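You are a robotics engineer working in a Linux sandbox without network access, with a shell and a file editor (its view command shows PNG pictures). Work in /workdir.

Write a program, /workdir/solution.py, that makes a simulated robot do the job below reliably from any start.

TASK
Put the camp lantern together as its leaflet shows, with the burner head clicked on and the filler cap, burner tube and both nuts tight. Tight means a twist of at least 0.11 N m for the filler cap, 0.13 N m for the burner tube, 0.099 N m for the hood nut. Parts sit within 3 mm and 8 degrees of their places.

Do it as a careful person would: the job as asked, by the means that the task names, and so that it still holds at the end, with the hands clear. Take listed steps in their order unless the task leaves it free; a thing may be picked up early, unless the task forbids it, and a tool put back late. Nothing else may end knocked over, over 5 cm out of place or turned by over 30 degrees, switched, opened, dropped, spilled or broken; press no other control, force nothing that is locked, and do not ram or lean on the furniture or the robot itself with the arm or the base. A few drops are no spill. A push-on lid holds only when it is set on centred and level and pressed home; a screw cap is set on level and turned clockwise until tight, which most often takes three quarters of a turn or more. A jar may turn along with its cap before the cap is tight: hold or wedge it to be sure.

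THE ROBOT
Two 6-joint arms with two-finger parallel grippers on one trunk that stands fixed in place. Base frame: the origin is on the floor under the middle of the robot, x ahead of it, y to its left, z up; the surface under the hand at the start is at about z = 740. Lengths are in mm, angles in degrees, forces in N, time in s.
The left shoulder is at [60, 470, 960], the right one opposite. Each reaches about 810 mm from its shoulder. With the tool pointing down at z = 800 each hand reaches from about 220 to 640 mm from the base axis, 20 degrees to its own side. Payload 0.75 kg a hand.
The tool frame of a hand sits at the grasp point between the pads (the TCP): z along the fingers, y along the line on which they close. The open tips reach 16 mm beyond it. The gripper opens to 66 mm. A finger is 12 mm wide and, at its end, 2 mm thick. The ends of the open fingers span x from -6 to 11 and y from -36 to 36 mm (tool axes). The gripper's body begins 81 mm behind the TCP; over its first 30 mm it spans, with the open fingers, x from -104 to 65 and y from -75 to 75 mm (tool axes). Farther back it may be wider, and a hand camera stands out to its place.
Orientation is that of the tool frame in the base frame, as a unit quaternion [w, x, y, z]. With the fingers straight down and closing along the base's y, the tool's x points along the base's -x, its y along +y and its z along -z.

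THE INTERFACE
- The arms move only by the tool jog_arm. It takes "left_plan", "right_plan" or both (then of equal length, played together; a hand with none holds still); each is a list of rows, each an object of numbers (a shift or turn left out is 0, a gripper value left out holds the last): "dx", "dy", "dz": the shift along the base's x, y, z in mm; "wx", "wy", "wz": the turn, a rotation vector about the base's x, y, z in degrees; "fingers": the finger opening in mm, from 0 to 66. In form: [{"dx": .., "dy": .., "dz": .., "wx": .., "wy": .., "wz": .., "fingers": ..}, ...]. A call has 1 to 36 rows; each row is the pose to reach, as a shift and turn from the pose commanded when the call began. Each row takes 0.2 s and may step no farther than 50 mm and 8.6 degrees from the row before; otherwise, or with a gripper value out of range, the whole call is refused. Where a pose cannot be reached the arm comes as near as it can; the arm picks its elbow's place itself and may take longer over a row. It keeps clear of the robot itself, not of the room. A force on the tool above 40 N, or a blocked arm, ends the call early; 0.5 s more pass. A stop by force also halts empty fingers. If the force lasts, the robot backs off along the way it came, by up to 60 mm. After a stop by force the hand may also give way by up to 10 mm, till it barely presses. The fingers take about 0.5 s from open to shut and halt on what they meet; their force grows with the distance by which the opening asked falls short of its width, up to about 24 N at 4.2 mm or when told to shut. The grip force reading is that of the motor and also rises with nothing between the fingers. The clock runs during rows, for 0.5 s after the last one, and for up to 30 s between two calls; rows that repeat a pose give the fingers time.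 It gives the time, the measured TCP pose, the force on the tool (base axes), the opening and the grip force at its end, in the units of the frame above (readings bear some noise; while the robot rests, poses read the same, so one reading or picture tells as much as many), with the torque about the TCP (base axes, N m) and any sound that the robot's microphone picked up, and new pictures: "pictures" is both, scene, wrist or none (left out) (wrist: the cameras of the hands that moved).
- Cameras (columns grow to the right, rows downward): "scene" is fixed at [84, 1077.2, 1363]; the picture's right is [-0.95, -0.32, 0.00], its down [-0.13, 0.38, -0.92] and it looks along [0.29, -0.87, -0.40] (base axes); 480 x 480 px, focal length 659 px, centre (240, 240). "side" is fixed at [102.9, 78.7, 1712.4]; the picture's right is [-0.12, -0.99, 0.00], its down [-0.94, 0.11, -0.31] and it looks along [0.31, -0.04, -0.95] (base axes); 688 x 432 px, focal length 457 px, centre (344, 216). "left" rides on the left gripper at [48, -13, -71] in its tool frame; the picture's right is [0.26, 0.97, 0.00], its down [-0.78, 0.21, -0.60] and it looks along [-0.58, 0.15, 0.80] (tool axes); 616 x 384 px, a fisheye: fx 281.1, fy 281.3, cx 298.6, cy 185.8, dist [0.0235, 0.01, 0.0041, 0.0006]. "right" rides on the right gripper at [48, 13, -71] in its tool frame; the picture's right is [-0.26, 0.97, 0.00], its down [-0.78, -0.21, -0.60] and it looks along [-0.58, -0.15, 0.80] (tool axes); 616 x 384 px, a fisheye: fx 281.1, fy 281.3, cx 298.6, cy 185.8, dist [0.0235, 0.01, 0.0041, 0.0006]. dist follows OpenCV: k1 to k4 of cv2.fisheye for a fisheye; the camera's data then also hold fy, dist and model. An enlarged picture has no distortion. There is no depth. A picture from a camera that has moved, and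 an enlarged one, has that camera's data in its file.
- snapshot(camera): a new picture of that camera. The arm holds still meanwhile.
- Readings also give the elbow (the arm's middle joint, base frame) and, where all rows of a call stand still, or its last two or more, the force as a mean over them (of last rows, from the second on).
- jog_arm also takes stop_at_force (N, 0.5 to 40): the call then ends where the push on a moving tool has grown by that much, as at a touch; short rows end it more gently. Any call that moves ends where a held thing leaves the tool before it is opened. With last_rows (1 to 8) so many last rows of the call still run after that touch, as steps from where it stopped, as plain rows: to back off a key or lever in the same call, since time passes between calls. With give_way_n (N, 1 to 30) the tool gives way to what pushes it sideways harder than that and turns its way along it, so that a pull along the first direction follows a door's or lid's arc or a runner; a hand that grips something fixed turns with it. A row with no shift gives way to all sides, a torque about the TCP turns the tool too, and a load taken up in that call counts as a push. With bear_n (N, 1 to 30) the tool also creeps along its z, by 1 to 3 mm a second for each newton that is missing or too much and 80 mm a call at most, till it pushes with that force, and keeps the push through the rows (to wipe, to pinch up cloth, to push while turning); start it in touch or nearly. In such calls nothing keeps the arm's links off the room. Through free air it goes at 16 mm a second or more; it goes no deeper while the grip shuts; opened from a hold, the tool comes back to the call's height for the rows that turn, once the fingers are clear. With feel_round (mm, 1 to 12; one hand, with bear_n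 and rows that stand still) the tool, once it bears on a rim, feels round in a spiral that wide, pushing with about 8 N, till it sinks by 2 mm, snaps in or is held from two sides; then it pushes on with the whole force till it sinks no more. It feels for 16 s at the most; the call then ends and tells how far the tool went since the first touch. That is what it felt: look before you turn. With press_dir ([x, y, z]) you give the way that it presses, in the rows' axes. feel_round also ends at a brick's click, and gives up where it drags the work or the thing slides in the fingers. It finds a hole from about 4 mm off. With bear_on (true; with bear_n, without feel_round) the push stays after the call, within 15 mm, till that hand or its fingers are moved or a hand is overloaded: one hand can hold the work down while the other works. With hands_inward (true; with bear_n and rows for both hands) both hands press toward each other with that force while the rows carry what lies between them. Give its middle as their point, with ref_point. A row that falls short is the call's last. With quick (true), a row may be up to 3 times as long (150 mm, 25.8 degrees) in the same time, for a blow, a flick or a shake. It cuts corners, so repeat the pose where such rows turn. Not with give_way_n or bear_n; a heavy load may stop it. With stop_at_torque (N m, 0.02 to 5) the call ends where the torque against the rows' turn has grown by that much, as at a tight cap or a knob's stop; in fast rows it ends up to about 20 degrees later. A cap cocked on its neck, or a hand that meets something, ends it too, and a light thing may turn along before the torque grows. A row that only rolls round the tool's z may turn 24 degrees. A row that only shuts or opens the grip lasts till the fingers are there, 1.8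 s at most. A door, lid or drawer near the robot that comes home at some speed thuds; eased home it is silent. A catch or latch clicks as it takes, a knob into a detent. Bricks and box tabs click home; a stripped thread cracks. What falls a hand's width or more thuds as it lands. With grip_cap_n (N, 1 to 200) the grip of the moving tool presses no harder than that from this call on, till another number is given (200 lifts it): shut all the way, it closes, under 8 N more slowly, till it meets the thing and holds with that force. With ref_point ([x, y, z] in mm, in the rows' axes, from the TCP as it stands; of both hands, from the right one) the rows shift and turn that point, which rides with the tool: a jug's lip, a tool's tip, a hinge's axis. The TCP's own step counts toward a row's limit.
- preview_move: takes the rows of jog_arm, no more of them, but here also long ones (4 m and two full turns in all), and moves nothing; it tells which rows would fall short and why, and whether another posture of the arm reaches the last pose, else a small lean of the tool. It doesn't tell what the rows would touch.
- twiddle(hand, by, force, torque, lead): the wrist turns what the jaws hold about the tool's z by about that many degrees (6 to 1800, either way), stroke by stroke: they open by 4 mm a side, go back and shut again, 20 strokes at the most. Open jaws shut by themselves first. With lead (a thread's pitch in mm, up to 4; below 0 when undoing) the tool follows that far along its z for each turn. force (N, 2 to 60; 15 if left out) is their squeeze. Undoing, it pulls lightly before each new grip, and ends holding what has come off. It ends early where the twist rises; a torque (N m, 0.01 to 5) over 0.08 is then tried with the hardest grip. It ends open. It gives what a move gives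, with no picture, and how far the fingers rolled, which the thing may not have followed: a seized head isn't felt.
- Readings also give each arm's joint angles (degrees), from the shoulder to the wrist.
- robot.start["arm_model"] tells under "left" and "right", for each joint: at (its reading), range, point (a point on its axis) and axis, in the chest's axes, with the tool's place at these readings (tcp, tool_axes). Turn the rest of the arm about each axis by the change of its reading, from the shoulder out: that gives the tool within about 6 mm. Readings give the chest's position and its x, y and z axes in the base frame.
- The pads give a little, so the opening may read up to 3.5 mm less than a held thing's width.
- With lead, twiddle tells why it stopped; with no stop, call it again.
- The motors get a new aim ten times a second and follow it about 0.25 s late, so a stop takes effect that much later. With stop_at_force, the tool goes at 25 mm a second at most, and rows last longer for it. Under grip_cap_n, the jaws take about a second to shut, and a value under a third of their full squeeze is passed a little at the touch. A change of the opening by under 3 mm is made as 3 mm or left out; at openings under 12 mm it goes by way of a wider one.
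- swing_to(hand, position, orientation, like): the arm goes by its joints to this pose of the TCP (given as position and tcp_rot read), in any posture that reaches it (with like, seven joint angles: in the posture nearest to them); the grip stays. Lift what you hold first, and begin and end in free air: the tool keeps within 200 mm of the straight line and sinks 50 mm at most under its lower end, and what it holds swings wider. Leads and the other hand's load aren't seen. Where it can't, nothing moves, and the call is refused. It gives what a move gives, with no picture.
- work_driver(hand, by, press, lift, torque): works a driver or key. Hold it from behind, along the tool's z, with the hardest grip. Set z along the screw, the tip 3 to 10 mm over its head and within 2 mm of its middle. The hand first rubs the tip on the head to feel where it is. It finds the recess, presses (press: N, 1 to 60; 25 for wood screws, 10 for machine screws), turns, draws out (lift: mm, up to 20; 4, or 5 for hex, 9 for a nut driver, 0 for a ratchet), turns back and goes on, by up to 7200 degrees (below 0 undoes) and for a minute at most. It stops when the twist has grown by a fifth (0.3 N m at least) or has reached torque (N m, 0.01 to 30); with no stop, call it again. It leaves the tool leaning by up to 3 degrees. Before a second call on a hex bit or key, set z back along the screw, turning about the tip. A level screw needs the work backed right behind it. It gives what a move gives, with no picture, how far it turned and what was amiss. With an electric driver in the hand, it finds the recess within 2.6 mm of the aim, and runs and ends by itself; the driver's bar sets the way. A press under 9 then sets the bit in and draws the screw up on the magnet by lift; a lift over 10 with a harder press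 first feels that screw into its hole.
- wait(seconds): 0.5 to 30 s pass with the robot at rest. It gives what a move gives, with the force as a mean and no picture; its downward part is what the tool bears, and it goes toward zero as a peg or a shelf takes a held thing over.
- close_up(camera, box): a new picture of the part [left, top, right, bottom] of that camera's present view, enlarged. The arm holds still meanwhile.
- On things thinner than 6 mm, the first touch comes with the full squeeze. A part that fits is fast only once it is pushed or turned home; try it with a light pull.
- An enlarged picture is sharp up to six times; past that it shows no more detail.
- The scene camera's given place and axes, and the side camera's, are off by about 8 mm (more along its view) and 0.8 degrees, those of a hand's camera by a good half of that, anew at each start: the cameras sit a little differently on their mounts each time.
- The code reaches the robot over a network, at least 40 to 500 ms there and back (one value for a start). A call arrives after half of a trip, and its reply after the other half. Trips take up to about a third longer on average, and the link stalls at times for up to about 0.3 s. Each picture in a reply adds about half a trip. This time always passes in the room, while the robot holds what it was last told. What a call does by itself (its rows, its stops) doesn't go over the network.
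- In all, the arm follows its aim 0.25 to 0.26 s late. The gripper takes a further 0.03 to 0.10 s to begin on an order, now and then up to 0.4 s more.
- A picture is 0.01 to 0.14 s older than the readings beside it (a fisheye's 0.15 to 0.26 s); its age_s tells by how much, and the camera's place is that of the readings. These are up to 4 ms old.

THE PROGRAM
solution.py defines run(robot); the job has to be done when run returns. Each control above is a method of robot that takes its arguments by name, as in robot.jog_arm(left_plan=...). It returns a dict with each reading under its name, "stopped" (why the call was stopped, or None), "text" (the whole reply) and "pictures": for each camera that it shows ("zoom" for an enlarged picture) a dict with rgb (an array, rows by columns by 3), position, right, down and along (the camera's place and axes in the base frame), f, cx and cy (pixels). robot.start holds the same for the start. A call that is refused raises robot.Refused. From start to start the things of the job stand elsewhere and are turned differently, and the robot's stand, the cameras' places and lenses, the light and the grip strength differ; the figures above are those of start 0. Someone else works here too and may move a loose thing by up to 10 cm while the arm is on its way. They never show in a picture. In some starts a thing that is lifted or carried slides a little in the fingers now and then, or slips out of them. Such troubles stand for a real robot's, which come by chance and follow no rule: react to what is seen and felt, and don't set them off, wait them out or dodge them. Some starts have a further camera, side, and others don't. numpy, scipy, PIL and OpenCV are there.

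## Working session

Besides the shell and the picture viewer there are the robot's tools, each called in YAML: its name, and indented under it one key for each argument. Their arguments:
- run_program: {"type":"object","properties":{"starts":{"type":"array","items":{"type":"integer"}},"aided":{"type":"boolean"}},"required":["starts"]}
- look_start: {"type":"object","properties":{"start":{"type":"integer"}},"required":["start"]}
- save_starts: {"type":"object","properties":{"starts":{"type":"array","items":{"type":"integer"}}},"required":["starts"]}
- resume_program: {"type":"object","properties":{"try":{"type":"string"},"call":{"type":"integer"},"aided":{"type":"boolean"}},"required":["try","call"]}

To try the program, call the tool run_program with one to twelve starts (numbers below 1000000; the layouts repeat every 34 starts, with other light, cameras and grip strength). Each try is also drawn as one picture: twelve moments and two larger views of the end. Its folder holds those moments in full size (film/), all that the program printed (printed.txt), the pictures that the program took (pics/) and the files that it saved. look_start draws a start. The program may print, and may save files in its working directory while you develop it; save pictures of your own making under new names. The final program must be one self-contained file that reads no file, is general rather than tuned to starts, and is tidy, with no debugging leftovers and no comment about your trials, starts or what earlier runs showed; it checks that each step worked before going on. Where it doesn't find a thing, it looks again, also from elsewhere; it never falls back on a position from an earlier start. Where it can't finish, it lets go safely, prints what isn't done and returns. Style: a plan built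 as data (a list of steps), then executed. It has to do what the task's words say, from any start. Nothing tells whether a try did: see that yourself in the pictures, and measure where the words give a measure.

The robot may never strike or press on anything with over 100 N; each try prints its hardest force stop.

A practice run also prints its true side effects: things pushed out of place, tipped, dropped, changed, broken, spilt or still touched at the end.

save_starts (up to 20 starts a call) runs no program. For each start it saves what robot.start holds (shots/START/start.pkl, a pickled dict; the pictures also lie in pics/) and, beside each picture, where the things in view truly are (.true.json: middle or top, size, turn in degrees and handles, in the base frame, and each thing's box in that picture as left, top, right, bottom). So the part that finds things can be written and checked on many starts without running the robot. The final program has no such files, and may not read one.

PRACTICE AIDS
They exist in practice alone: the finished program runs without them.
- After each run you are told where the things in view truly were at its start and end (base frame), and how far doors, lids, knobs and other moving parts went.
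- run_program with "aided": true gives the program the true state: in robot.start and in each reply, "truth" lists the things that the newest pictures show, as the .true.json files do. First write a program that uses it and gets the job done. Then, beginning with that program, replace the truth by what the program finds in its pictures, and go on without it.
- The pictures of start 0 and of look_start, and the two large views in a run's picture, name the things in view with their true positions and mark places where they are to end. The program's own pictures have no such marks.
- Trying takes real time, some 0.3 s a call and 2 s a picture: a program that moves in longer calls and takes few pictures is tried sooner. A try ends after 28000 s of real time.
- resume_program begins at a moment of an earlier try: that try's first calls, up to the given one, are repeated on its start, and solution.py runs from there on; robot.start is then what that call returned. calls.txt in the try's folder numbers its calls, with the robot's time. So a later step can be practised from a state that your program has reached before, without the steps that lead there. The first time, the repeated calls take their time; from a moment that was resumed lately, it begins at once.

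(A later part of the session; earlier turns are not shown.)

run_program:
  starts: [5,9]

```text
start 5: the program ran to its end; ended at 121 s after 71 calls; force stops 0; side effects: none; picture: runs/014_start5/film.png
truly, at the start (base frame, mm): pump plunger middle [300.0, 172.0, 770.0], turned -75.0 degrees; slotted collar middle [536.0, 215.0, 754.0], turned -100.0 degrees; lantern frame middle [354.0, -78.0, 782.0], turned -65.0 degrees; hard mantle middle [527.0, 123.0, 754.0], turned -97.0 degrees; glass globe middle [487.0, -188.0, 774.0], turned -115.0 degrees; lantern hood middle [612.0, -207.0, 748.0], turned -109.0 degrees; filler cap middle [315.0, 116.0, 774.0], turned -75.0 degrees; burner tube middle [330.0, 60.0, 781.0], turned -75.0 degrees; burner head middle [403.0, 80.0, 774.0], turned -75.0 degrees; hood nut middle [373.0, 192.0, 777.0], turned -75.0 degrees; hood nut middle [388.0, 136.0, 777.0], turned -75.0 degrees; drilled parts block middle [351.0, 126.0, 757.0], turned -75.0 degrees; lantern tank middle [523.0, 0.0, 789.0], turned -90.0 degrees
truly, at the end (base frame, mm): pump plunger middle [300.0, 172.0, 770.0], turned -75.0 degrees; slotted collar middle [536.0, 215.0, 754.0], turned -100.0 degrees; lantern frame middle [354.0, -78.0, 782.0], turned -65.0 degrees; hard mantle middle [527.0, 123.0, 754.0], turned -97.0 degrees; glass globe middle [487.0, -188.0, 774.0], turned -115.0 degrees; lantern hood middle [612.0, -207.0, 748.0], turned -109.0 degrees; filler cap middle [315.0, 116.0, 774.0], turned -75.0 degrees; burner tube middle [330.0, 60.0, 781.0], turned -75.0 degrees; burner head middle [403.0, 80.0, 774.0], turned -75.0 degrees; hood nut middle [373.0, 192.0, 777.0], turned -75.0 degrees; hood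 nut middle [388.0, 136.0, 777.0], turned -75.0 degrees; drilled parts block middle [351.0, 126.0, 757.0], turned -75.0 degrees; lantern tank middle [523.0, 0.0, 789.0], turned -90.0 degrees; friction plate middle [460.0, -438.0, 754.0], turned -76.0 degrees; long plate rest middle [460.0, -510.0, 746.0], turned -90.0 degrees; friction plate middle [460.0, -582.0, 754.0], turned -90.0 degrees

start 9: the program ran to its end; ended at 147 s after 84 calls; force stops 0; side effects: none; picture: runs/014_start9/film.png
truly, at the start (base frame, mm): pump plunger middle [387.0, 280.0, 770.0], turned -91.0 degrees; slotted collar middle [563.0, 283.0, 754.0], turned -79.0 degrees; lantern frame middle [465.0, -99.0, 782.0], turned -88.0 degrees; hard mantle middle [572.0, 169.0, 754.0], turned -120.0 degrees; glass globe middle [462.0, -222.0, 774.0], turned -80.0 degrees; lantern hood middle [633.0, -164.0, 748.0], turned -85.0 degrees; filler cap middle [387.0, 222.0, 774.0], turned -91.0 degrees; burner tube middle [386.0, 164.0, 781.0], turned -91.0 degrees; burner head middle [462.0, 163.0, 774.0], turned -91.0 degrees; hood nut middle [463.0, 279.0, 777.0], turned -91.0 degrees; hood nut middle [463.0, 221.0, 777.0], turned -91.0 degrees; drilled parts block middle [425.0, 221.0, 757.0], turned -91.0 degrees; lantern tank middle [523.0, 50.0, 789.0], turned -90.0 degrees
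truly, at the end (base frame, mm): pump plunger middle [387.0, 280.0, 770.0], turned -91.0 degrees; slotted collar middle [563.0, 283.0, 754.0], turned -79.0 degrees; lantern frame middle [465.0, -99.0, 782.0], turned -88.0 degrees; hard mantle middle [572.0, 169.0, 754.0], turned -120.0 degrees; glass globe middle [462.0, -222.0, 774.0], turned -80.0 degrees; lantern hood middle [633.0, -164.0, 748.0], turned -85.0 degrees; filler cap middle [387.0, 222.0, 774.0], turned -91.0 degrees; burner tube middle [386.0, 164.0, 781.0], turned -91.0 degrees; burner head middle [462.0, 163.0, 774.0], turned -91.0 degrees; hood nut middle [463.0, 279.0, 777.0], turned -91.0 degrees; hood nut middle [463.0, 221.0, 777.0], turned -91.0 degrees; lantern tank middle [523.0, 50.0, 789.0], turned -90.0 degrees; drilled parts block middle [425.0, 221.0, 757.0], turned -91.0 degrees; friction plate middle [460.0, -388.0, 754.0], turned -76.0 degrees; long plate rest middle [460.0, -460.0, 746.0], turned -90.0 degrees; friction plate middle [460.0, -532.0, 754.0], turned -90.0 degrees
```

```bash
cd /workdir; head -64 runs/014_start5/out.txt; for f in runs/014*/out.txt; do grep -A1 down $f | sed 's/.*err//' | grep -v '^--' | paste - -; wc -l $f; done
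```

```text
up
  want [ -3.53  21.58  -6.06   0.06 -16.08  68.96] got [ -3.14  22.32  -5.77  -1.03 -15.74  69.72] err [2.91 0.34 7.91] [ 1.07 -1.39  0.15]
hover
  want [-1.17  1.77  3.28  1.09 -6.44 -1.53] got [-1.09  1.49  3.56  1.25 -6.49 -1.6 ] err [ 0.91 -1.18 -0.99] [-0.15  0.05 -0.1 ]
  want [-0.14  0.    0.    0.   -0.26  0.  ] got [-0.14  0.21  0.05  0.11 -0.21  0.08] err [ 0.68 -0.29  1.11] [-0.26 -0.01  0.15]
  want [-0.03  0.    0.    0.   -0.19  0.  ] got [-0.06 -0.02  0.28  0.01 -0.51  0.09] err [0.27 0.24 2.31] [-0.26  0.25  0.31]
  want [ 0.13  0.09 -0.61 -0.27  0.78 -0.1 ] got [ 0.03  0.09 -0.9  -0.33  1.16 -0.19] err [-0.1   1.09 -1.39] [ 0.05 -0.1  -0.01]
  want [0.13 0.   0.   0.   0.   0.  ] got [ 0.1   0.04 -0.08 -0.    0.05 -0.15] err [-0.31  0.19 -1.49] [ 0.05 -0.1  -0.26]
down True
  want [ 0.    0.33  0.92  0.06 -1.35  0.24] got [ 0.17  0.2   0.72 -0.1  -1.24  0.77] err [-0.75 -0.93 -2.09] [0.15 0.21 0.31]
up
  want [ -0.63   4.47 -16.37   0.16  12.11 -63.19] got [ -1.25   5.57 -17.93   1.93  13.8  -64.15] err [ 0.16 -0.46  1.91] [-1.77 -1.22 -0.19]
hover
  want [-0.1   0.98  5.58 -1.77 -7.79  0.23] got [-0.09  1.02  5.77 -2.03 -8.    0.34] err [0.17 0.75 1.31] [ 0.26 -0.02  0.03]
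  want [0.08 0.   0.   0.   0.   0.  ] got [ 0.04  0.1   0.32 -0.04 -0.26 -0.18] err [0.85 0.55 3.81] [ 0.3  -0.17 -0.19]
  want [-0.05 -0.13 -0.5   0.3   0.46  0.08] got [-0.11  0.1  -1.45  0.45  0.96  0.26] err [-2.27  0.01 -2.69] [-0.14  0.21  0.26]
  want [ 0.05 -0.23  0.94 -0.14 -0.5  -0.18] got [-0.01 -0.13  0.73 -0.03 -0.18 -0.57] err [ 0.23  0.17 -0.19] [-0.11 -0.2  -0.31]
down True
  want [ 0.06  0.2   0.84 -0.12 -1.24  0.39] got [ 0.13 -0.03  1.77 -0.48 -1.87  0.69] err [1.87 0.62 2.61] [ 0.35 -0.07  0.15]
up
  want [  2.13   0.79  -8.31   0.36   7.45 -17.9 ] got [  1.82   1.25  -9.4    1.33   8.3  -18.43] err [-1.04 -0.39 -1.37] [-0.96 -0.23 -0.13]
hover
  want [-0.4   1.7   4.9  -0.96 -6.83 -0.19] got [-0.19  1.44  5.16 -1.22 -6.86  0.18] err [ 0.75 -1.07 -1.07] [0.26 0.02 0.1 ]
  want [-0.11  0.    0.    0.   -0.21  0.  ] got [-0.09  0.08  0.5   0.06 -0.73 -0.1 ] err [ 0.61 -0.44  2.23] [0.19 0.17 0.1 ]
  want [-0.12  0.18 -0.76  0.2   0.75 -0.26] got [-0.27 -0.02 -0.29  0.59  0.21 -0.86] err [-0.01  0.09  0.53] [-0.38  0.27 -0.37]
down True
  want [ 0.15  0.52  0.11 -0.39 -0.36  0.6 ] got [ 0.18  0.64 -0.14 -0.68  0.01  1.02] err [ 0.3   0.72 -0.17] [ 0.28 -0.23  0.33]
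up
  want [ 1.   -8.89  4.59  0.28  4.07  2.88] got [ 0.87 -8.66  3.45  0.4   4.68  2.86] err [-2.54  0.78 -3.9 ] [-0.12  0.3   0.12]
hover
  want [-0.62  2.06  4.93 -0.12 -6.69 -0.72] got [-0.59  1.9   5.62 -0.35 -6.87 -0.86] err [2.5  0.56 2.  ] [ 0.23 -0.35 -0.22]
  want [-0.03  0.17 -0.69  0.23  0.18  0.14] got [ 0.    0.36 -1.11  0.45  0.32  0.  ] err [-1.3 -1.  -0.4] [-0.21  0.09 -0.11]
  want [-0.11  0.    0.    0.    0.37  0.  ] got [-0.05  0.02 -0.04  0.03  0.38  0.29] err [-0.14 -0.68 -0.4 ] [-0.24 -0.27  0.23]
  want [-0.08  0.    0.    0.    0.   -0.31] got [ 0.01  0.01 -0.   -0.05 -0.11 -0.32] err [-0.54 -0.59 -0.3 ] [-0.2  -0.17 -0.11]
  want [-0.07  0.    0.    0.    0.16  0.  ] got [-0.08  0.01 -0.02 -0.02  0.26  0.15] err [ 0.31  0.21 -0.3 ] [-0.18 -0.42  0.12]
down True
  want [ 0.09  0.11  1.05 -0.18 -1.58  0.02] got [ 0.05  0.06  1.14 -0.45 -1.64 -0.29] err [ 0.18  1.28 -0.  ] [ 0.26  0.02 -0.34]
up
  want [ 2.83 -7.19  3.81  0.27  3.39 -1.88] got [ 2.82 -6.96  3.    0.43  3.78 -1.89] err [-2.21 -0.48 -2.27] [-0.17  0.2   0.03]
hover
  want [-0.78  2.35  4.36 -0.17 -6.51 -0.78] got [-0.76  2.35  4.78 -0.34 -6.74 -0.54] err [1.36 0.39 2.13] [ 0.17 -0.19  0.16]
  want [-0.02 -0.   -0.42  0.18  0.23 -0.24] got [-0.15 -0.04 -0.29  0.49  0.26 -0.66] err [0.72 0.06 0.33] [-0.3  -0.12 -0.19]
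  want [ 0.    0.    0.    0.   -0.21  0.  ] got [-0.05 -0.04  0.09  0.04 -0.56  0.29] err [-0.83  0.34  0.43] [-0.34  0.39  0.16]
  want [0.04 0.   0.   0.   0.24 0.  ] got [-0.03  0.01 -0.05  0.05  0.15 -0.17] err [-0.56  0.42  0.23] [-0.38  0.28  0.03]
  want [0.05 0.   0.   0.   0.16 0.  ] got [ 0.05  0.11 -0.15 -0.09  0.44 -0.03] err [0.37 0.25 0.43] [-0.3  -0.12 -0.08]
down True
  want [ 0.15  0.35  0.51 -0.31 -0.99  0.33] got [ 0.25  0.03  0.77 -0.52 -1.1   0.66] err [ 0.58 -0.2  -1.47] [0.19 0.17 0.16]
up
  want [ -5.52   4.   -15.54   0.21  11.71  38.05] got [ -5.12   4.91 -16.88  -0.51  12.71  38.3 ] err [-1.57 -1.19  1.35] [ 0.71 -0.58 -0.24]
hover
  want [-1.12  1.42  4.98  0.71 -6.98 -0.97] got [-0.96  0.8   5.9   0.49 -7.55 -0.66] err [ 1.59 -0.69 -0.95] [0.21 0.27 0.09]
  want [-0.08  0.    0.    0.   -0.46  0.  ] got [-0.03  0.22 -0.02  0.02 -0.36  0.07] err [ 0.5  -0.45  0.95] [0.2  0.43 0.2 ]
  want [-0.05  0.    0.    0.   -0.14  0.  ] got [-0.1   0.06  0.15  0.02 -0.37  0.04] err [-0.01  0.41  2.25] [0.18 0.59 0.34]
  want [-0.02  0.33 -1.05  0.18  1.3  -0.41] got [ 0.01  0.29 -1.05 -0.05  1.24 -0.34] err [-0.28  0.53 -0.45] [ 0.23  0.11 -0.02]
  want [0.06 0.   0.   0.   0.08 0.  ] got [ 0.02  0.24 -0.44  0.36  0.66 -0.54] err [ 0.22 -0.87 -0.55] [-0.12 -0.34 -0.49]
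  want [-0.1   0.    0.    0.   -0.06  0.39] got [-0.13 -0.01  0.02  0.06 -0.49  0.8 ] err [-1.42  0.13 -0.55] [-0.18  0.14  0.46]
  want [ 0.    0.    0.    0.    0.41 -0.44] got [-0.07  0.05 -0.01 -0.06  0.45 -0.53] err [ 0.13  1.01 -0.15] [-0.12 -0.34 -0.02]
  want [0.11 0.   0.   0.   0.   0.  ] got [ 0.01  0.02 -0.07  0.05  0.31 -0.25] err [ 0.87  0.7  -0.35] [-0.17 -0.59 -0.27]
  want [ 0.08  0.    0.    0.   -0.25  0.35] got [-0.01 -0.08  0.13 -0.01 -0.63  0.6 ] err [-0.8   0.85 -0.35] [-0.16 -0.02  0.34]
down False
  want [ 0.15  0.15  0.97 -0.17 -1.14 -0.15] got [ 0.16  0.09  0.87 -0.28 -0.75 -0.24] err [ 0.81  0.29 -1.05] [ 0.11 -0.23 -0.13]
up
  want [ 8.45 -5.79  0.46  0.11  5.09 42.8 ] got [ 8.82 -5.04 -1.16 -1.02  6.45 43.29] err [-1.86  0.57 -1.82] [ 1.12 -0.48 -0.04]
hover
down True	 [-0.75 -0.93 -2.09] [0.15 0.21 0.31]
down True	 [1.87 0.62 2.61] [ 0.35 -0.07  0.15]
down True	 [ 0.3   0.72 -0.17] [ 0.28 -0.23  0.33]
down True	 [ 0.18  1.28 -0.  ] [ 0.26  0.02 -0.34]
down True	 [ 0.58 -0.2  -1.47] [0.19 0.17 0.16]
down False	 [ 0.81  0.29 -1.05] [ 0.11 -0.23 -0.13]
down False	 [ 0.62  1.63 -1.32] [ 0.31 -0.1   0.12]
down True	 [0.73 1.35 0.13] [ 0.28 -0.23 -0.16]
down True	 [ 1.34 -0.02  1.35] [-0.17 -0.19  0.14]
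down True	 [ 0.26  0.08 -0.19] [-0.11 -0.31  0.18]
100 runs/014_start5/out.txt
down True	 [-0.69 -0.15 -1.48] [-0.19  0.17  0.27]
down False	 [0.97 0.21 2.88] [ 0.24 -0.1  -0.1 ]
down True	 [-0.26  0.44 -0.61] [ 0.35 -0.11  0.16]
down True	 [ 1.74 -0.26  3.09] [ 0.   -0.36 -0.02]
down True	 [ 1.49 -0.98 -0.07] [-0.16 -0.04 -0.11]
down True	 [-0.53  0.06  0.16] [-0.02  0.16 -0.08]
down False	 [ 0.49 -0.76  0.21] [-0.02 -0.26  0.43]
down False	 [ 0.8   1.26 -0.23] [ 0.53 -0.22  0.42]
down False	 [ 1.59  1.25 -1.05] [ 0.22 -0.12  0.14]
down True	 [-1.   -0.54 -2.6 ] [-0.33  0.1  -0.1 ]
113 runs/014_start9/out.txt
```

```bash
cd /workdir; ls; ls src dev runs; wc -l src/* dev/*.py
```

```text
__pycache__
dev
pics
runs
shots
solution.py
src
start0
dev:
an1.py
an2.py
an3.py
an4.py
ba.py
base.py
build.sh
kin.py
layouts.py
lib.py
ls.py
m.png
m1.png
m2.png
mont.py
plot.py
shapes0.py
t1.py
t2.py
t3.py
t4.py
t5.py
t6.py
t7.py
t8.py
v1.py
v2.py
x1.py

runs:
003_start0
004_start0
005_start0
006_start0
007_start0
008_start23
009_start0
010_start0
010_start1
010_start5
010_start9
011_start5
012_start5
013_start5
014_start5
014_start9

src:
a_head.py
b_vision.py
c_shapes.py
d_arm.py
   62 src/a_head.py
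  292 src/b_vision.py
   54 src/c_shapes.py
  173 src/d_arm.py
    9 dev/an1.py
   15 dev/an2.py
    4 dev/an3.py
    7 dev/an4.py
   41 dev/ba.py
   58 dev/base.py
   26 dev/kin.py
   31 dev/layouts.py
   29 dev/lib.py
    9 dev/ls.py
   17 dev/mont.py
   13 dev/plot.py
   48 dev/shapes0.py
   13 dev/t1.py
   16 dev/t2.py
   30 dev/t3.py
   15 dev/t4.py
   20 dev/t5.py
   21 dev/t6.py
   17 dev/t7.py
   23 dev/t8.py
    4 dev/v1.py
    3 dev/v2.py
   16 dev/x1.py
 1066 total
```

```bash
cd /workdir; cat src/a_head.py src/b_vision.py
```

```text
"""Puts the camp lantern together as its leaflet shows.

Every part is found by fitting the edges of its shape to the hand cameras'
pictures.  The tank is first slid to where both hands reach it from above;
then each part is taken, measured in the fingers, lined up with its seat,
set down and checked.  Lengths are in mm; poses are 4 x 4 matrices.
"""
import cv2
import numpy as np
from scipy.spatial import ConvexHull
from scipy.spatial.transform import Rotation


# ---------------------------------------------------------------- geometry

def pose(shift=(0, 0, 0), turn=(0, 0, 0)):
    """The pose with this shift and this rotation vector (degrees)."""
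    T = np.eye(4)
    T[:3, :3] = Rotation.from_rotvec(np.array(turn, float), degrees=True).as_matrix()
    T[:3, 3] = shift
    return T


def inv(T):
    U = np.eye(4)
    U[:3, :3] = T[:3, :3].T
    U[:3, 3] = -T[:3, :3].T @ T[:3, 3]
    return U


def apply(T, points):
    return np.asarray(points, float) @ T[:3, :3].T + T[:3, 3]


def turn_of(T):
    """The rotation vector of a pose, in degrees."""
    return Rotation.from_matrix(T[:3, :3]).as_rotvec(degrees=True)


def yaw_of(T):
    return np.degrees(np.arctan2(T[1, 0], T[0, 0]))


def tilt_of(T):
    return np.degrees(np.arccos(np.clip(T[2, 2], -1, 1)))


def upright(point, yaw=0.0):
    return pose(point, (0, 0, yaw))


def wrap(angle, period=360.0):
    return (angle + period / 2) % period - period / 2


def norm(v):
    return np.linalg.norm(v, axis=-1)


def unit(v):
    v = np.asarray(v, float)
    return v / np.maximum(norm(v), 1e-12)[..., None]


# ------------------------------------------------------------------ shapes

class Lathe:
    """A turned solid.  Its outline of (r, z) runs with the solid on the left;
    a third value of 0 marks a corner that shows no line of its own."""

    def __init__(self, outline, at=(0, 0), sides=True):
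        self.rz = np.array([p[:2] for p in outline], float)
        self.sharp = np.array([len(p) < 3 and p[0] > 0 for p in outline])
        self.at = np.array([*at, 0.0])
        self.sides = sides
        run = unit(np.diff(self.rz, axis=0))
        self.normal = np.c_[run[:, 1], -run[:, 0]]

    def edges(self, eye, step):
        """Points, tangents and outward normals of the lines seen from eye."""
        eye = eye - self.at
        far, toward = np.hypot(eye[0], eye[1]) + 1e-9, np.arctan2(eye[1], eye[0])
        (r, z), (nr, nz) = self.rz.T, self.normal.T
        closed = np.allclose(self.rz[0], self.rz[-1])
        found = []
        for j in range(len(r) - closed):
            if r[j] <= 0:
                continue
            beside = [k % len(nr) for k in (j - 1, j) if closed or 0 <= k < len(nr)]
            a = np.linspace(0, 2 * np.pi, max(12, int(2 * np.pi * r[j] / step)), False)
            facing = sum(nr[k] * (far * np.cos(a) - r[j]) + nz[k] * (eye[2] - z[j]) > 0
                         for k in beside)
            a = toward + a[facing >= 1 if self.sharp[j] else facing == len(beside) - 1]
            c, s, one = np.cos(a), np.sin(a), np.ones(len(a))
            n = unit(self.normal[beside].sum(0))
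            if self.sharp[j] or len(beside) == 2:
                found.append(np.c_[r[j] * c, r[j] * s, z[j] * one, -s, c, 0 * one,
                                   n[0] * c, n[0] * s, n[1] * one])
        for k in np.flatnonzero((nr > 0.05) & self.sides):
            cos = (r[k] - nz[k] * (eye[2] - z[k]) / nr[k]) / far
            count = int(round(norm(self.rz[k + 1] - self.rz[k]) / step))
            if abs(cos) >= 1 or count == 0:
                continue
            t = (np.arange(count)[:, None] + 0.5) / count
            rr, zz = (self.rz[k] + t * (self.rz[k + 1] - self.rz[k])).T
            for a in (toward + np.arccos(cos), toward - np.arccos(cos)):
                c, s = np.cos(a), np.sin(a)
                rest = [-nz[k] * c, -nz[k] * s, nr[k], nr[k] * c, nr[k] * s, nz[k]]
                found.append(np.c_[rr * c, rr * s, zz, np.tile(rest, (count, 1))])
        found = np.vstack(found + [np.zeros((0, 9))])
        found[:, :3] += self.at
        return found

    def hides(self, points, eye):
        """Whether the solid lies between each point and the eye."""
        p, d = points - self.at, eye - points
        (r, z), (nr, nz) = self.rz.T, self.normal.T
        level = nr * r[:-1] + nz * z[:-1]
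        u, v = level - nz * p[:, 2:], -nz * d[:, 2:]
        a = nr ** 2 * (d[:, :2] ** 2).sum(1)[:, None] - v * v
        b = nr ** 2 * (p[:, :2] * d[:, :2]).sum(1)[:, None] - u * v
        c = nr ** 2 * (p[:, :2] ** 2).sum(1)[:, None] - u * u
        square = b * b - a * c
        a = np.where(abs(a) < 1e-9, 1e-9, a)
        hit = np.zeros(len(p), bool)
        for sign in (-1, 1):
            t = (-b + sign * np.sqrt(np.maximum(square, 0))) / a
            radius = np.hypot(p[:, :1] + t * d[:, :1], p[:, 1:2] + t * d[:, 1:2])
            dr, dz = radius - r[:-1], p[:, 2:] + t * d[:, 2:] - z[:-1]
            along = (nr * dz - nz * dr) / norm(np.diff(self.rz, axis=0))
            hit |= ((t > 0) & (t < 1) & (along >= 0) & (along <= 1)
                    & (abs(nr * dr + nz * dz) < 0.01)).any(1)
        return hit


class Lines:
    """Straight lines on a surface that faces the given way."""

    def __init__(self, ends, normal=(0, 0, 1)):
        self.ends = np.array(ends, float).reshape(-1, 2, 3)
        self.normals = np.broadcast_to(np.array(normal, float), (len(self.ends), 3))

    def edges(self, eye, step):
        found = [np.zeros((0, 9))]
        for (a, b), n in zip(self.ends, self.normals):
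            count = int(round(norm(b - a) / step))
            t = (np.arange(count)[:, None] + 0.5) / max(count, 1)
            found.append(np.c_[a + t * (b - a), np.tile([*unit(b - a), *n], (count, 1))])
        return np.vstack(found)

    def hides(self, points, eye):
        return np.zeros(len(points), bool)


class Hull(Lines):
    """The convex solid round some corners; a plain one shows no lines."""

    def __init__(self, corners, plain=False):
        hull = ConvexHull(corners)
        self.planes = hull.equations
        ends, normals = [], []
        for i, others in enumerate([] if plain else hull.neighbors):
            for k, j in enumerate(others):
                if i < j and self.planes[i, :3] @ self.planes[j, :3] < 0.9:
                    ends.append(hull.points[np.delete(hull.simplices[i], k)])
                    normals.append(unit(self.planes[i, :3] + self.planes[j, :3]))
        super().__init__(ends, np.reshape(normals, (-1, 3)))

    def hides(self, points, eye):
        height = points @ self.planes[:, :3].T + self.planes[:, 3]
        rate = (eye - points) @ self.planes[:, :3].T + 1e-12
        t = -height / rate
        return (np.where(rate < 0, t, 0).max(1).clip(0)
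                < np.where(rate > 0, t, 1).min(1).clip(None, 1))


class Placed:
    """Some solids at a pose, as one solid; a clear one hides nothing."""

    def __init__(self, solids, at=np.eye(4), lines=True, clear=False):
        self.solids, self.at, self.lines, self.clear = solids, at, lines, clear

    def edges(self, eye, step):
        eye = apply(inv(self.at), eye)
        found = [s.edges(eye, step) for s in self.solids if self.lines]
        found = np.vstack(found + [np.zeros((0, 9))]).reshape(-1, 3, 3) @ self.at[:3, :3].T
        found[:, 0] += self.at[:3, 3]
        return found.reshape(-1, 9)

    def hides(self, points, eye):
        back = inv(self.at)
        points, eye = apply(back, points), apply(back, eye)
        hidden = np.zeros(len(points), bool)
        for solid in [] if self.clear else self.solids:
            hidden[~hidden] = solid.hides(points[~hidden], eye)
        return hidden


def box(x, y, z):
    return [(a, b, c) for a in x for b in y for c in z]


# ---------------------------------------------------------------- pictures

def camera_pose(data):
    T = np.eye(4)
    T[:3, :3] = Rotation.from_matrix(
        np.c_[data["right"], data["down"], data["along"]]).as_matrix()
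    T[:3, 3] = data["position"]
    return T


class Picture:
    """A picture, its lens, its camera's pose and the solids that ride with it."""

    def __init__(self, data, at, screens=()):
        self.rgb = np.asarray(data["rgb"])
        self.image = np.sqrt(self.rgb.astype(np.float32) + 8) * 16
        self.f = np.array([data["f"], data.get("fy", data["f"])], float)
        self.centre = np.array([data["cx"], data["cy"]], float) - 0.5
        self.dist = data.get("dist")
        self.at, self.eye, self.screens = at, at[:3, 3], list(screens)
        self.size = np.array(self.rgb.shape[1::-1])

    def project(self, points):
        p = apply(inv(self.at), points)
        if self.dist is None:
            return self.centre + self.f * p[..., :2] / np.maximum(p[..., 2:], 1.0)
        off = np.maximum(norm(p[..., :2]), 1e-9)
        a = np.arctan2(off, p[..., 2])
        bent = a * np.polyval([*self.dist[::-1], 1.0], a * a)
        return self.centre + self.f * p[..., :2] * (bent / off)[..., None]

    def holds(self, pixels, margin=3):
        return ((pixels > margin) & (pixels < self.size - 1 - margin)).all(-1)

    def scale(self, point):
        """Pixels per mm at a point."""
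        return norm(self.project(point + self.at[:3, 0]) - self.project(point))

    def colours(self, pixels, image=None):
        grid = np.asarray(pixels, np.float32).reshape(len(pixels), -1, 2)
        return cv2.remap(self.image if image is None else image, grid, None, cv2.INTER_LINEAR,
                         borderMode=cv2.BORDER_REPLICATE).reshape(*np.shape(pixels)[:-1], -1)

    def visible_edges(self, thing, others=(), spacing=5.0):
        """The points and tangents of a placed thing's lines that this picture shows."""
        e = thing.edges(self.eye, spacing / self.scale(thing.at[:3, 3]))
        e = e[self.holds(self.project(e[:, :3]))]
        for solid in [thing, *others, *self.screens]:
            e = e[~solid.hides(e[:, :3] + 0.12 * e[:, 6:], self.eye)]
        return e[:, :3], e[:, 3:6]

    def across(self, points, tangents):
        """The pixels of points on lines, and the unit normals of these lines there."""
        pixels = self.project(points)
        run = unit(self.project(points + 0.05 * tangents) - pixels)
        return pixels, np.c_[-run[:, 1], run[:, 0]]

    def steps(self, pixels, normals, reach, stride=1.0):
        """How strongly the colour changes across a line, at offsets along each normal."""
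        offsets = np.arange(-reach - 1, reach + 2) * stride
        grid = (pixels[:, None, None] + offsets[:, None, None] * normals[:, None, None]
                + np.array([-2, -1, 0, 1, 2.0])[:, None] * (normals[:, None, None, ::-1] * (1, -1)))
        line = self.colours(grid).mean(2)
        return norm(line[:, 2:] - line[:, :-2])


# ---------------------------------------------------------- fitting shapes

def shift_search(picture, points, tangents, reach):
    """The shift in pixels at which most of the lines lie on edges of the picture."""
    k = max(1.0, reach / 24)
    small = cv2.resize(picture.image, None, fx=1 / k, fy=1 / k, interpolation=cv2.INTER_AREA)
    small = cv2.GaussianBlur(small, (0, 0), 0.7)
    gx, gy = (cv2.Sobel(small, cv2.CV_32F, a, 1 - a) / 4 for a in (1, 0))
    pixels, normals = picture.across(points, tangents)
    way = np.round(np.arctan2(normals[:, 1], normals[:, 0]) / np.pi * 12).astype(int) % 12
    cells = np.round((pixels + 0.5) / k - 0.5).astype(int)
    r = int(np.ceil(reach / k))
    score = np.zeros((2 * r + 1, 2 * r + 1), np.float32)
    for w in np.unique(way):
        c, s = np.cos(w * np.pi / 12), np.sin(w * np.pi / 12)
        g = np.maximum(norm(c * gx + s * gy) - 1.5 * norm(c * gy - s * gx), 0)
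        g = np.pad(cv2.GaussianBlur(g / (g + 14), (0, 0), 0.9), r + 1)
        for x, y in cells[way == w] + 1:
            score += g[y:y + 2 * r + 1, x:x + 2 * r + 1]
    y, x = np.unravel_index(score.argmax(), score.shape)
    return (np.array([x, y]) - r) * k


def nearest_edges(picture, pixels, normals, reach):
    """For each point of a line: the offset of the likeliest edge, and its weight."""
    r = int(np.ceil(reach)) + 1
    g = picture.steps(pixels, normals, r)
    peak = (g[:, 1:-1] >= g[:, :-2]) & (g[:, 1:-1] > g[:, 2:])
    firm = g[:, 1:-1] ** 2 / (g[:, 1:-1] ** 2 + 10.0 ** 2)
    score = peak * firm * np.exp(-0.5 * (np.arange(1 - r, r) / (0.7 * reach)) ** 2)
    best, rows = score.argmax(1), np.arange(len(g))
    a, b, c = (g[rows, best + i] for i in range(3))
    offset = best + 1 - r + (0.5 * (a - c) / np.minimum(a - 2 * b + c, -1e-6)).clip(-0.5, 0.5)
    return offset, firm[rows, best] * peak[rows, best]


class Fit:
    """A fitted pose, the share of its lines that lie on edges, and how many were in view."""

    def __init__(self, at, share=0.0, count=0):
        self.at, self.share, self.count = at, share, count


def fit(pictures, solids, guess, spread, search=0.0, others=(), pivot=(0, 0, 0)):
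    """Moves the solids from the guess till their lines lie on the pictures' edges.
    spread: how far the guess may be off, along and round its axes at the pivot."""
    at, start = guess.copy(), guess @ pose(pivot)
    if search:
        view = pictures[0]
        points, tangents = view.visible_edges(Placed(solids, at), others, 7.0)
        if len(points) < 12:
            return Fit(at)
        middle = points.mean(0)
        shift = shift_search(view, points, tangents, search * view.scale(middle))
        axes = start[:3, :3] * spread[:3]
        J = (view.project(middle + 0.01 * axes.T) - view.project(middle)).T / 0.01
        at[:3, 3] += axes @ np.linalg.pinv(J) @ shift
    for stage, reach in enumerate((9, 7, 6, 5, 4, 3, 3, 2.5, 2, 2, 2)):
        if stage in (0, 3, 7):
            seen = [p.visible_edges(Placed(solids, at), others) for p in pictures]
            seen = [(apply(inv(at), x), t @ at[:3, :3]) for x, t in seen]
        count = sum(len(x) for x, _ in seen)
        if count < 12:
            return Fit(at)
        here = at @ pose(pivot)
        rows, offsets, weights = [], [], []
        for view, (x, t) in zip(pictures, seen):
            if len(x) == 0:
                continue
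            points = apply(at, x)
            pixels, normals = view.across(points, t @ at[:3, :3].T)
            offset, weight = nearest_edges(view, pixels, normals, reach)
            pull = np.stack([((view.project(points + 0.01 * a) - pixels) * normals).sum(1)
                             for a in here[:3, :3].T], 1) / 0.01
            rows.append(np.c_[pull, np.radians(np.cross(x - pivot, pull))])
            offsets.append(offset)
            weights.append(weight)
        J, offset, weight = np.vstack(rows), np.concatenate(offsets), np.concatenate(weights)
        off = inv(start) @ here
        off = np.r_[off[:3, 3], turn_of(off)]
        stiff, move = np.diag(1 / np.array(spread, float) ** 2), np.zeros(6)
        for _ in range(4):
            w = weight / (1 + ((offset - J @ move) / (0.35 * reach)) ** 2) / (1.2 * reach) ** 2
            move = np.linalg.solve(J.T * w @ J + stiff, J.T * w @ offset - stiff @ off)
        at = here @ pose(move[:3], move[3:]) @ pose(np.negative(pivot))
    return Fit(at, float(np.mean(weight * (abs(offset - J @ move) < 1.5))), count)
```

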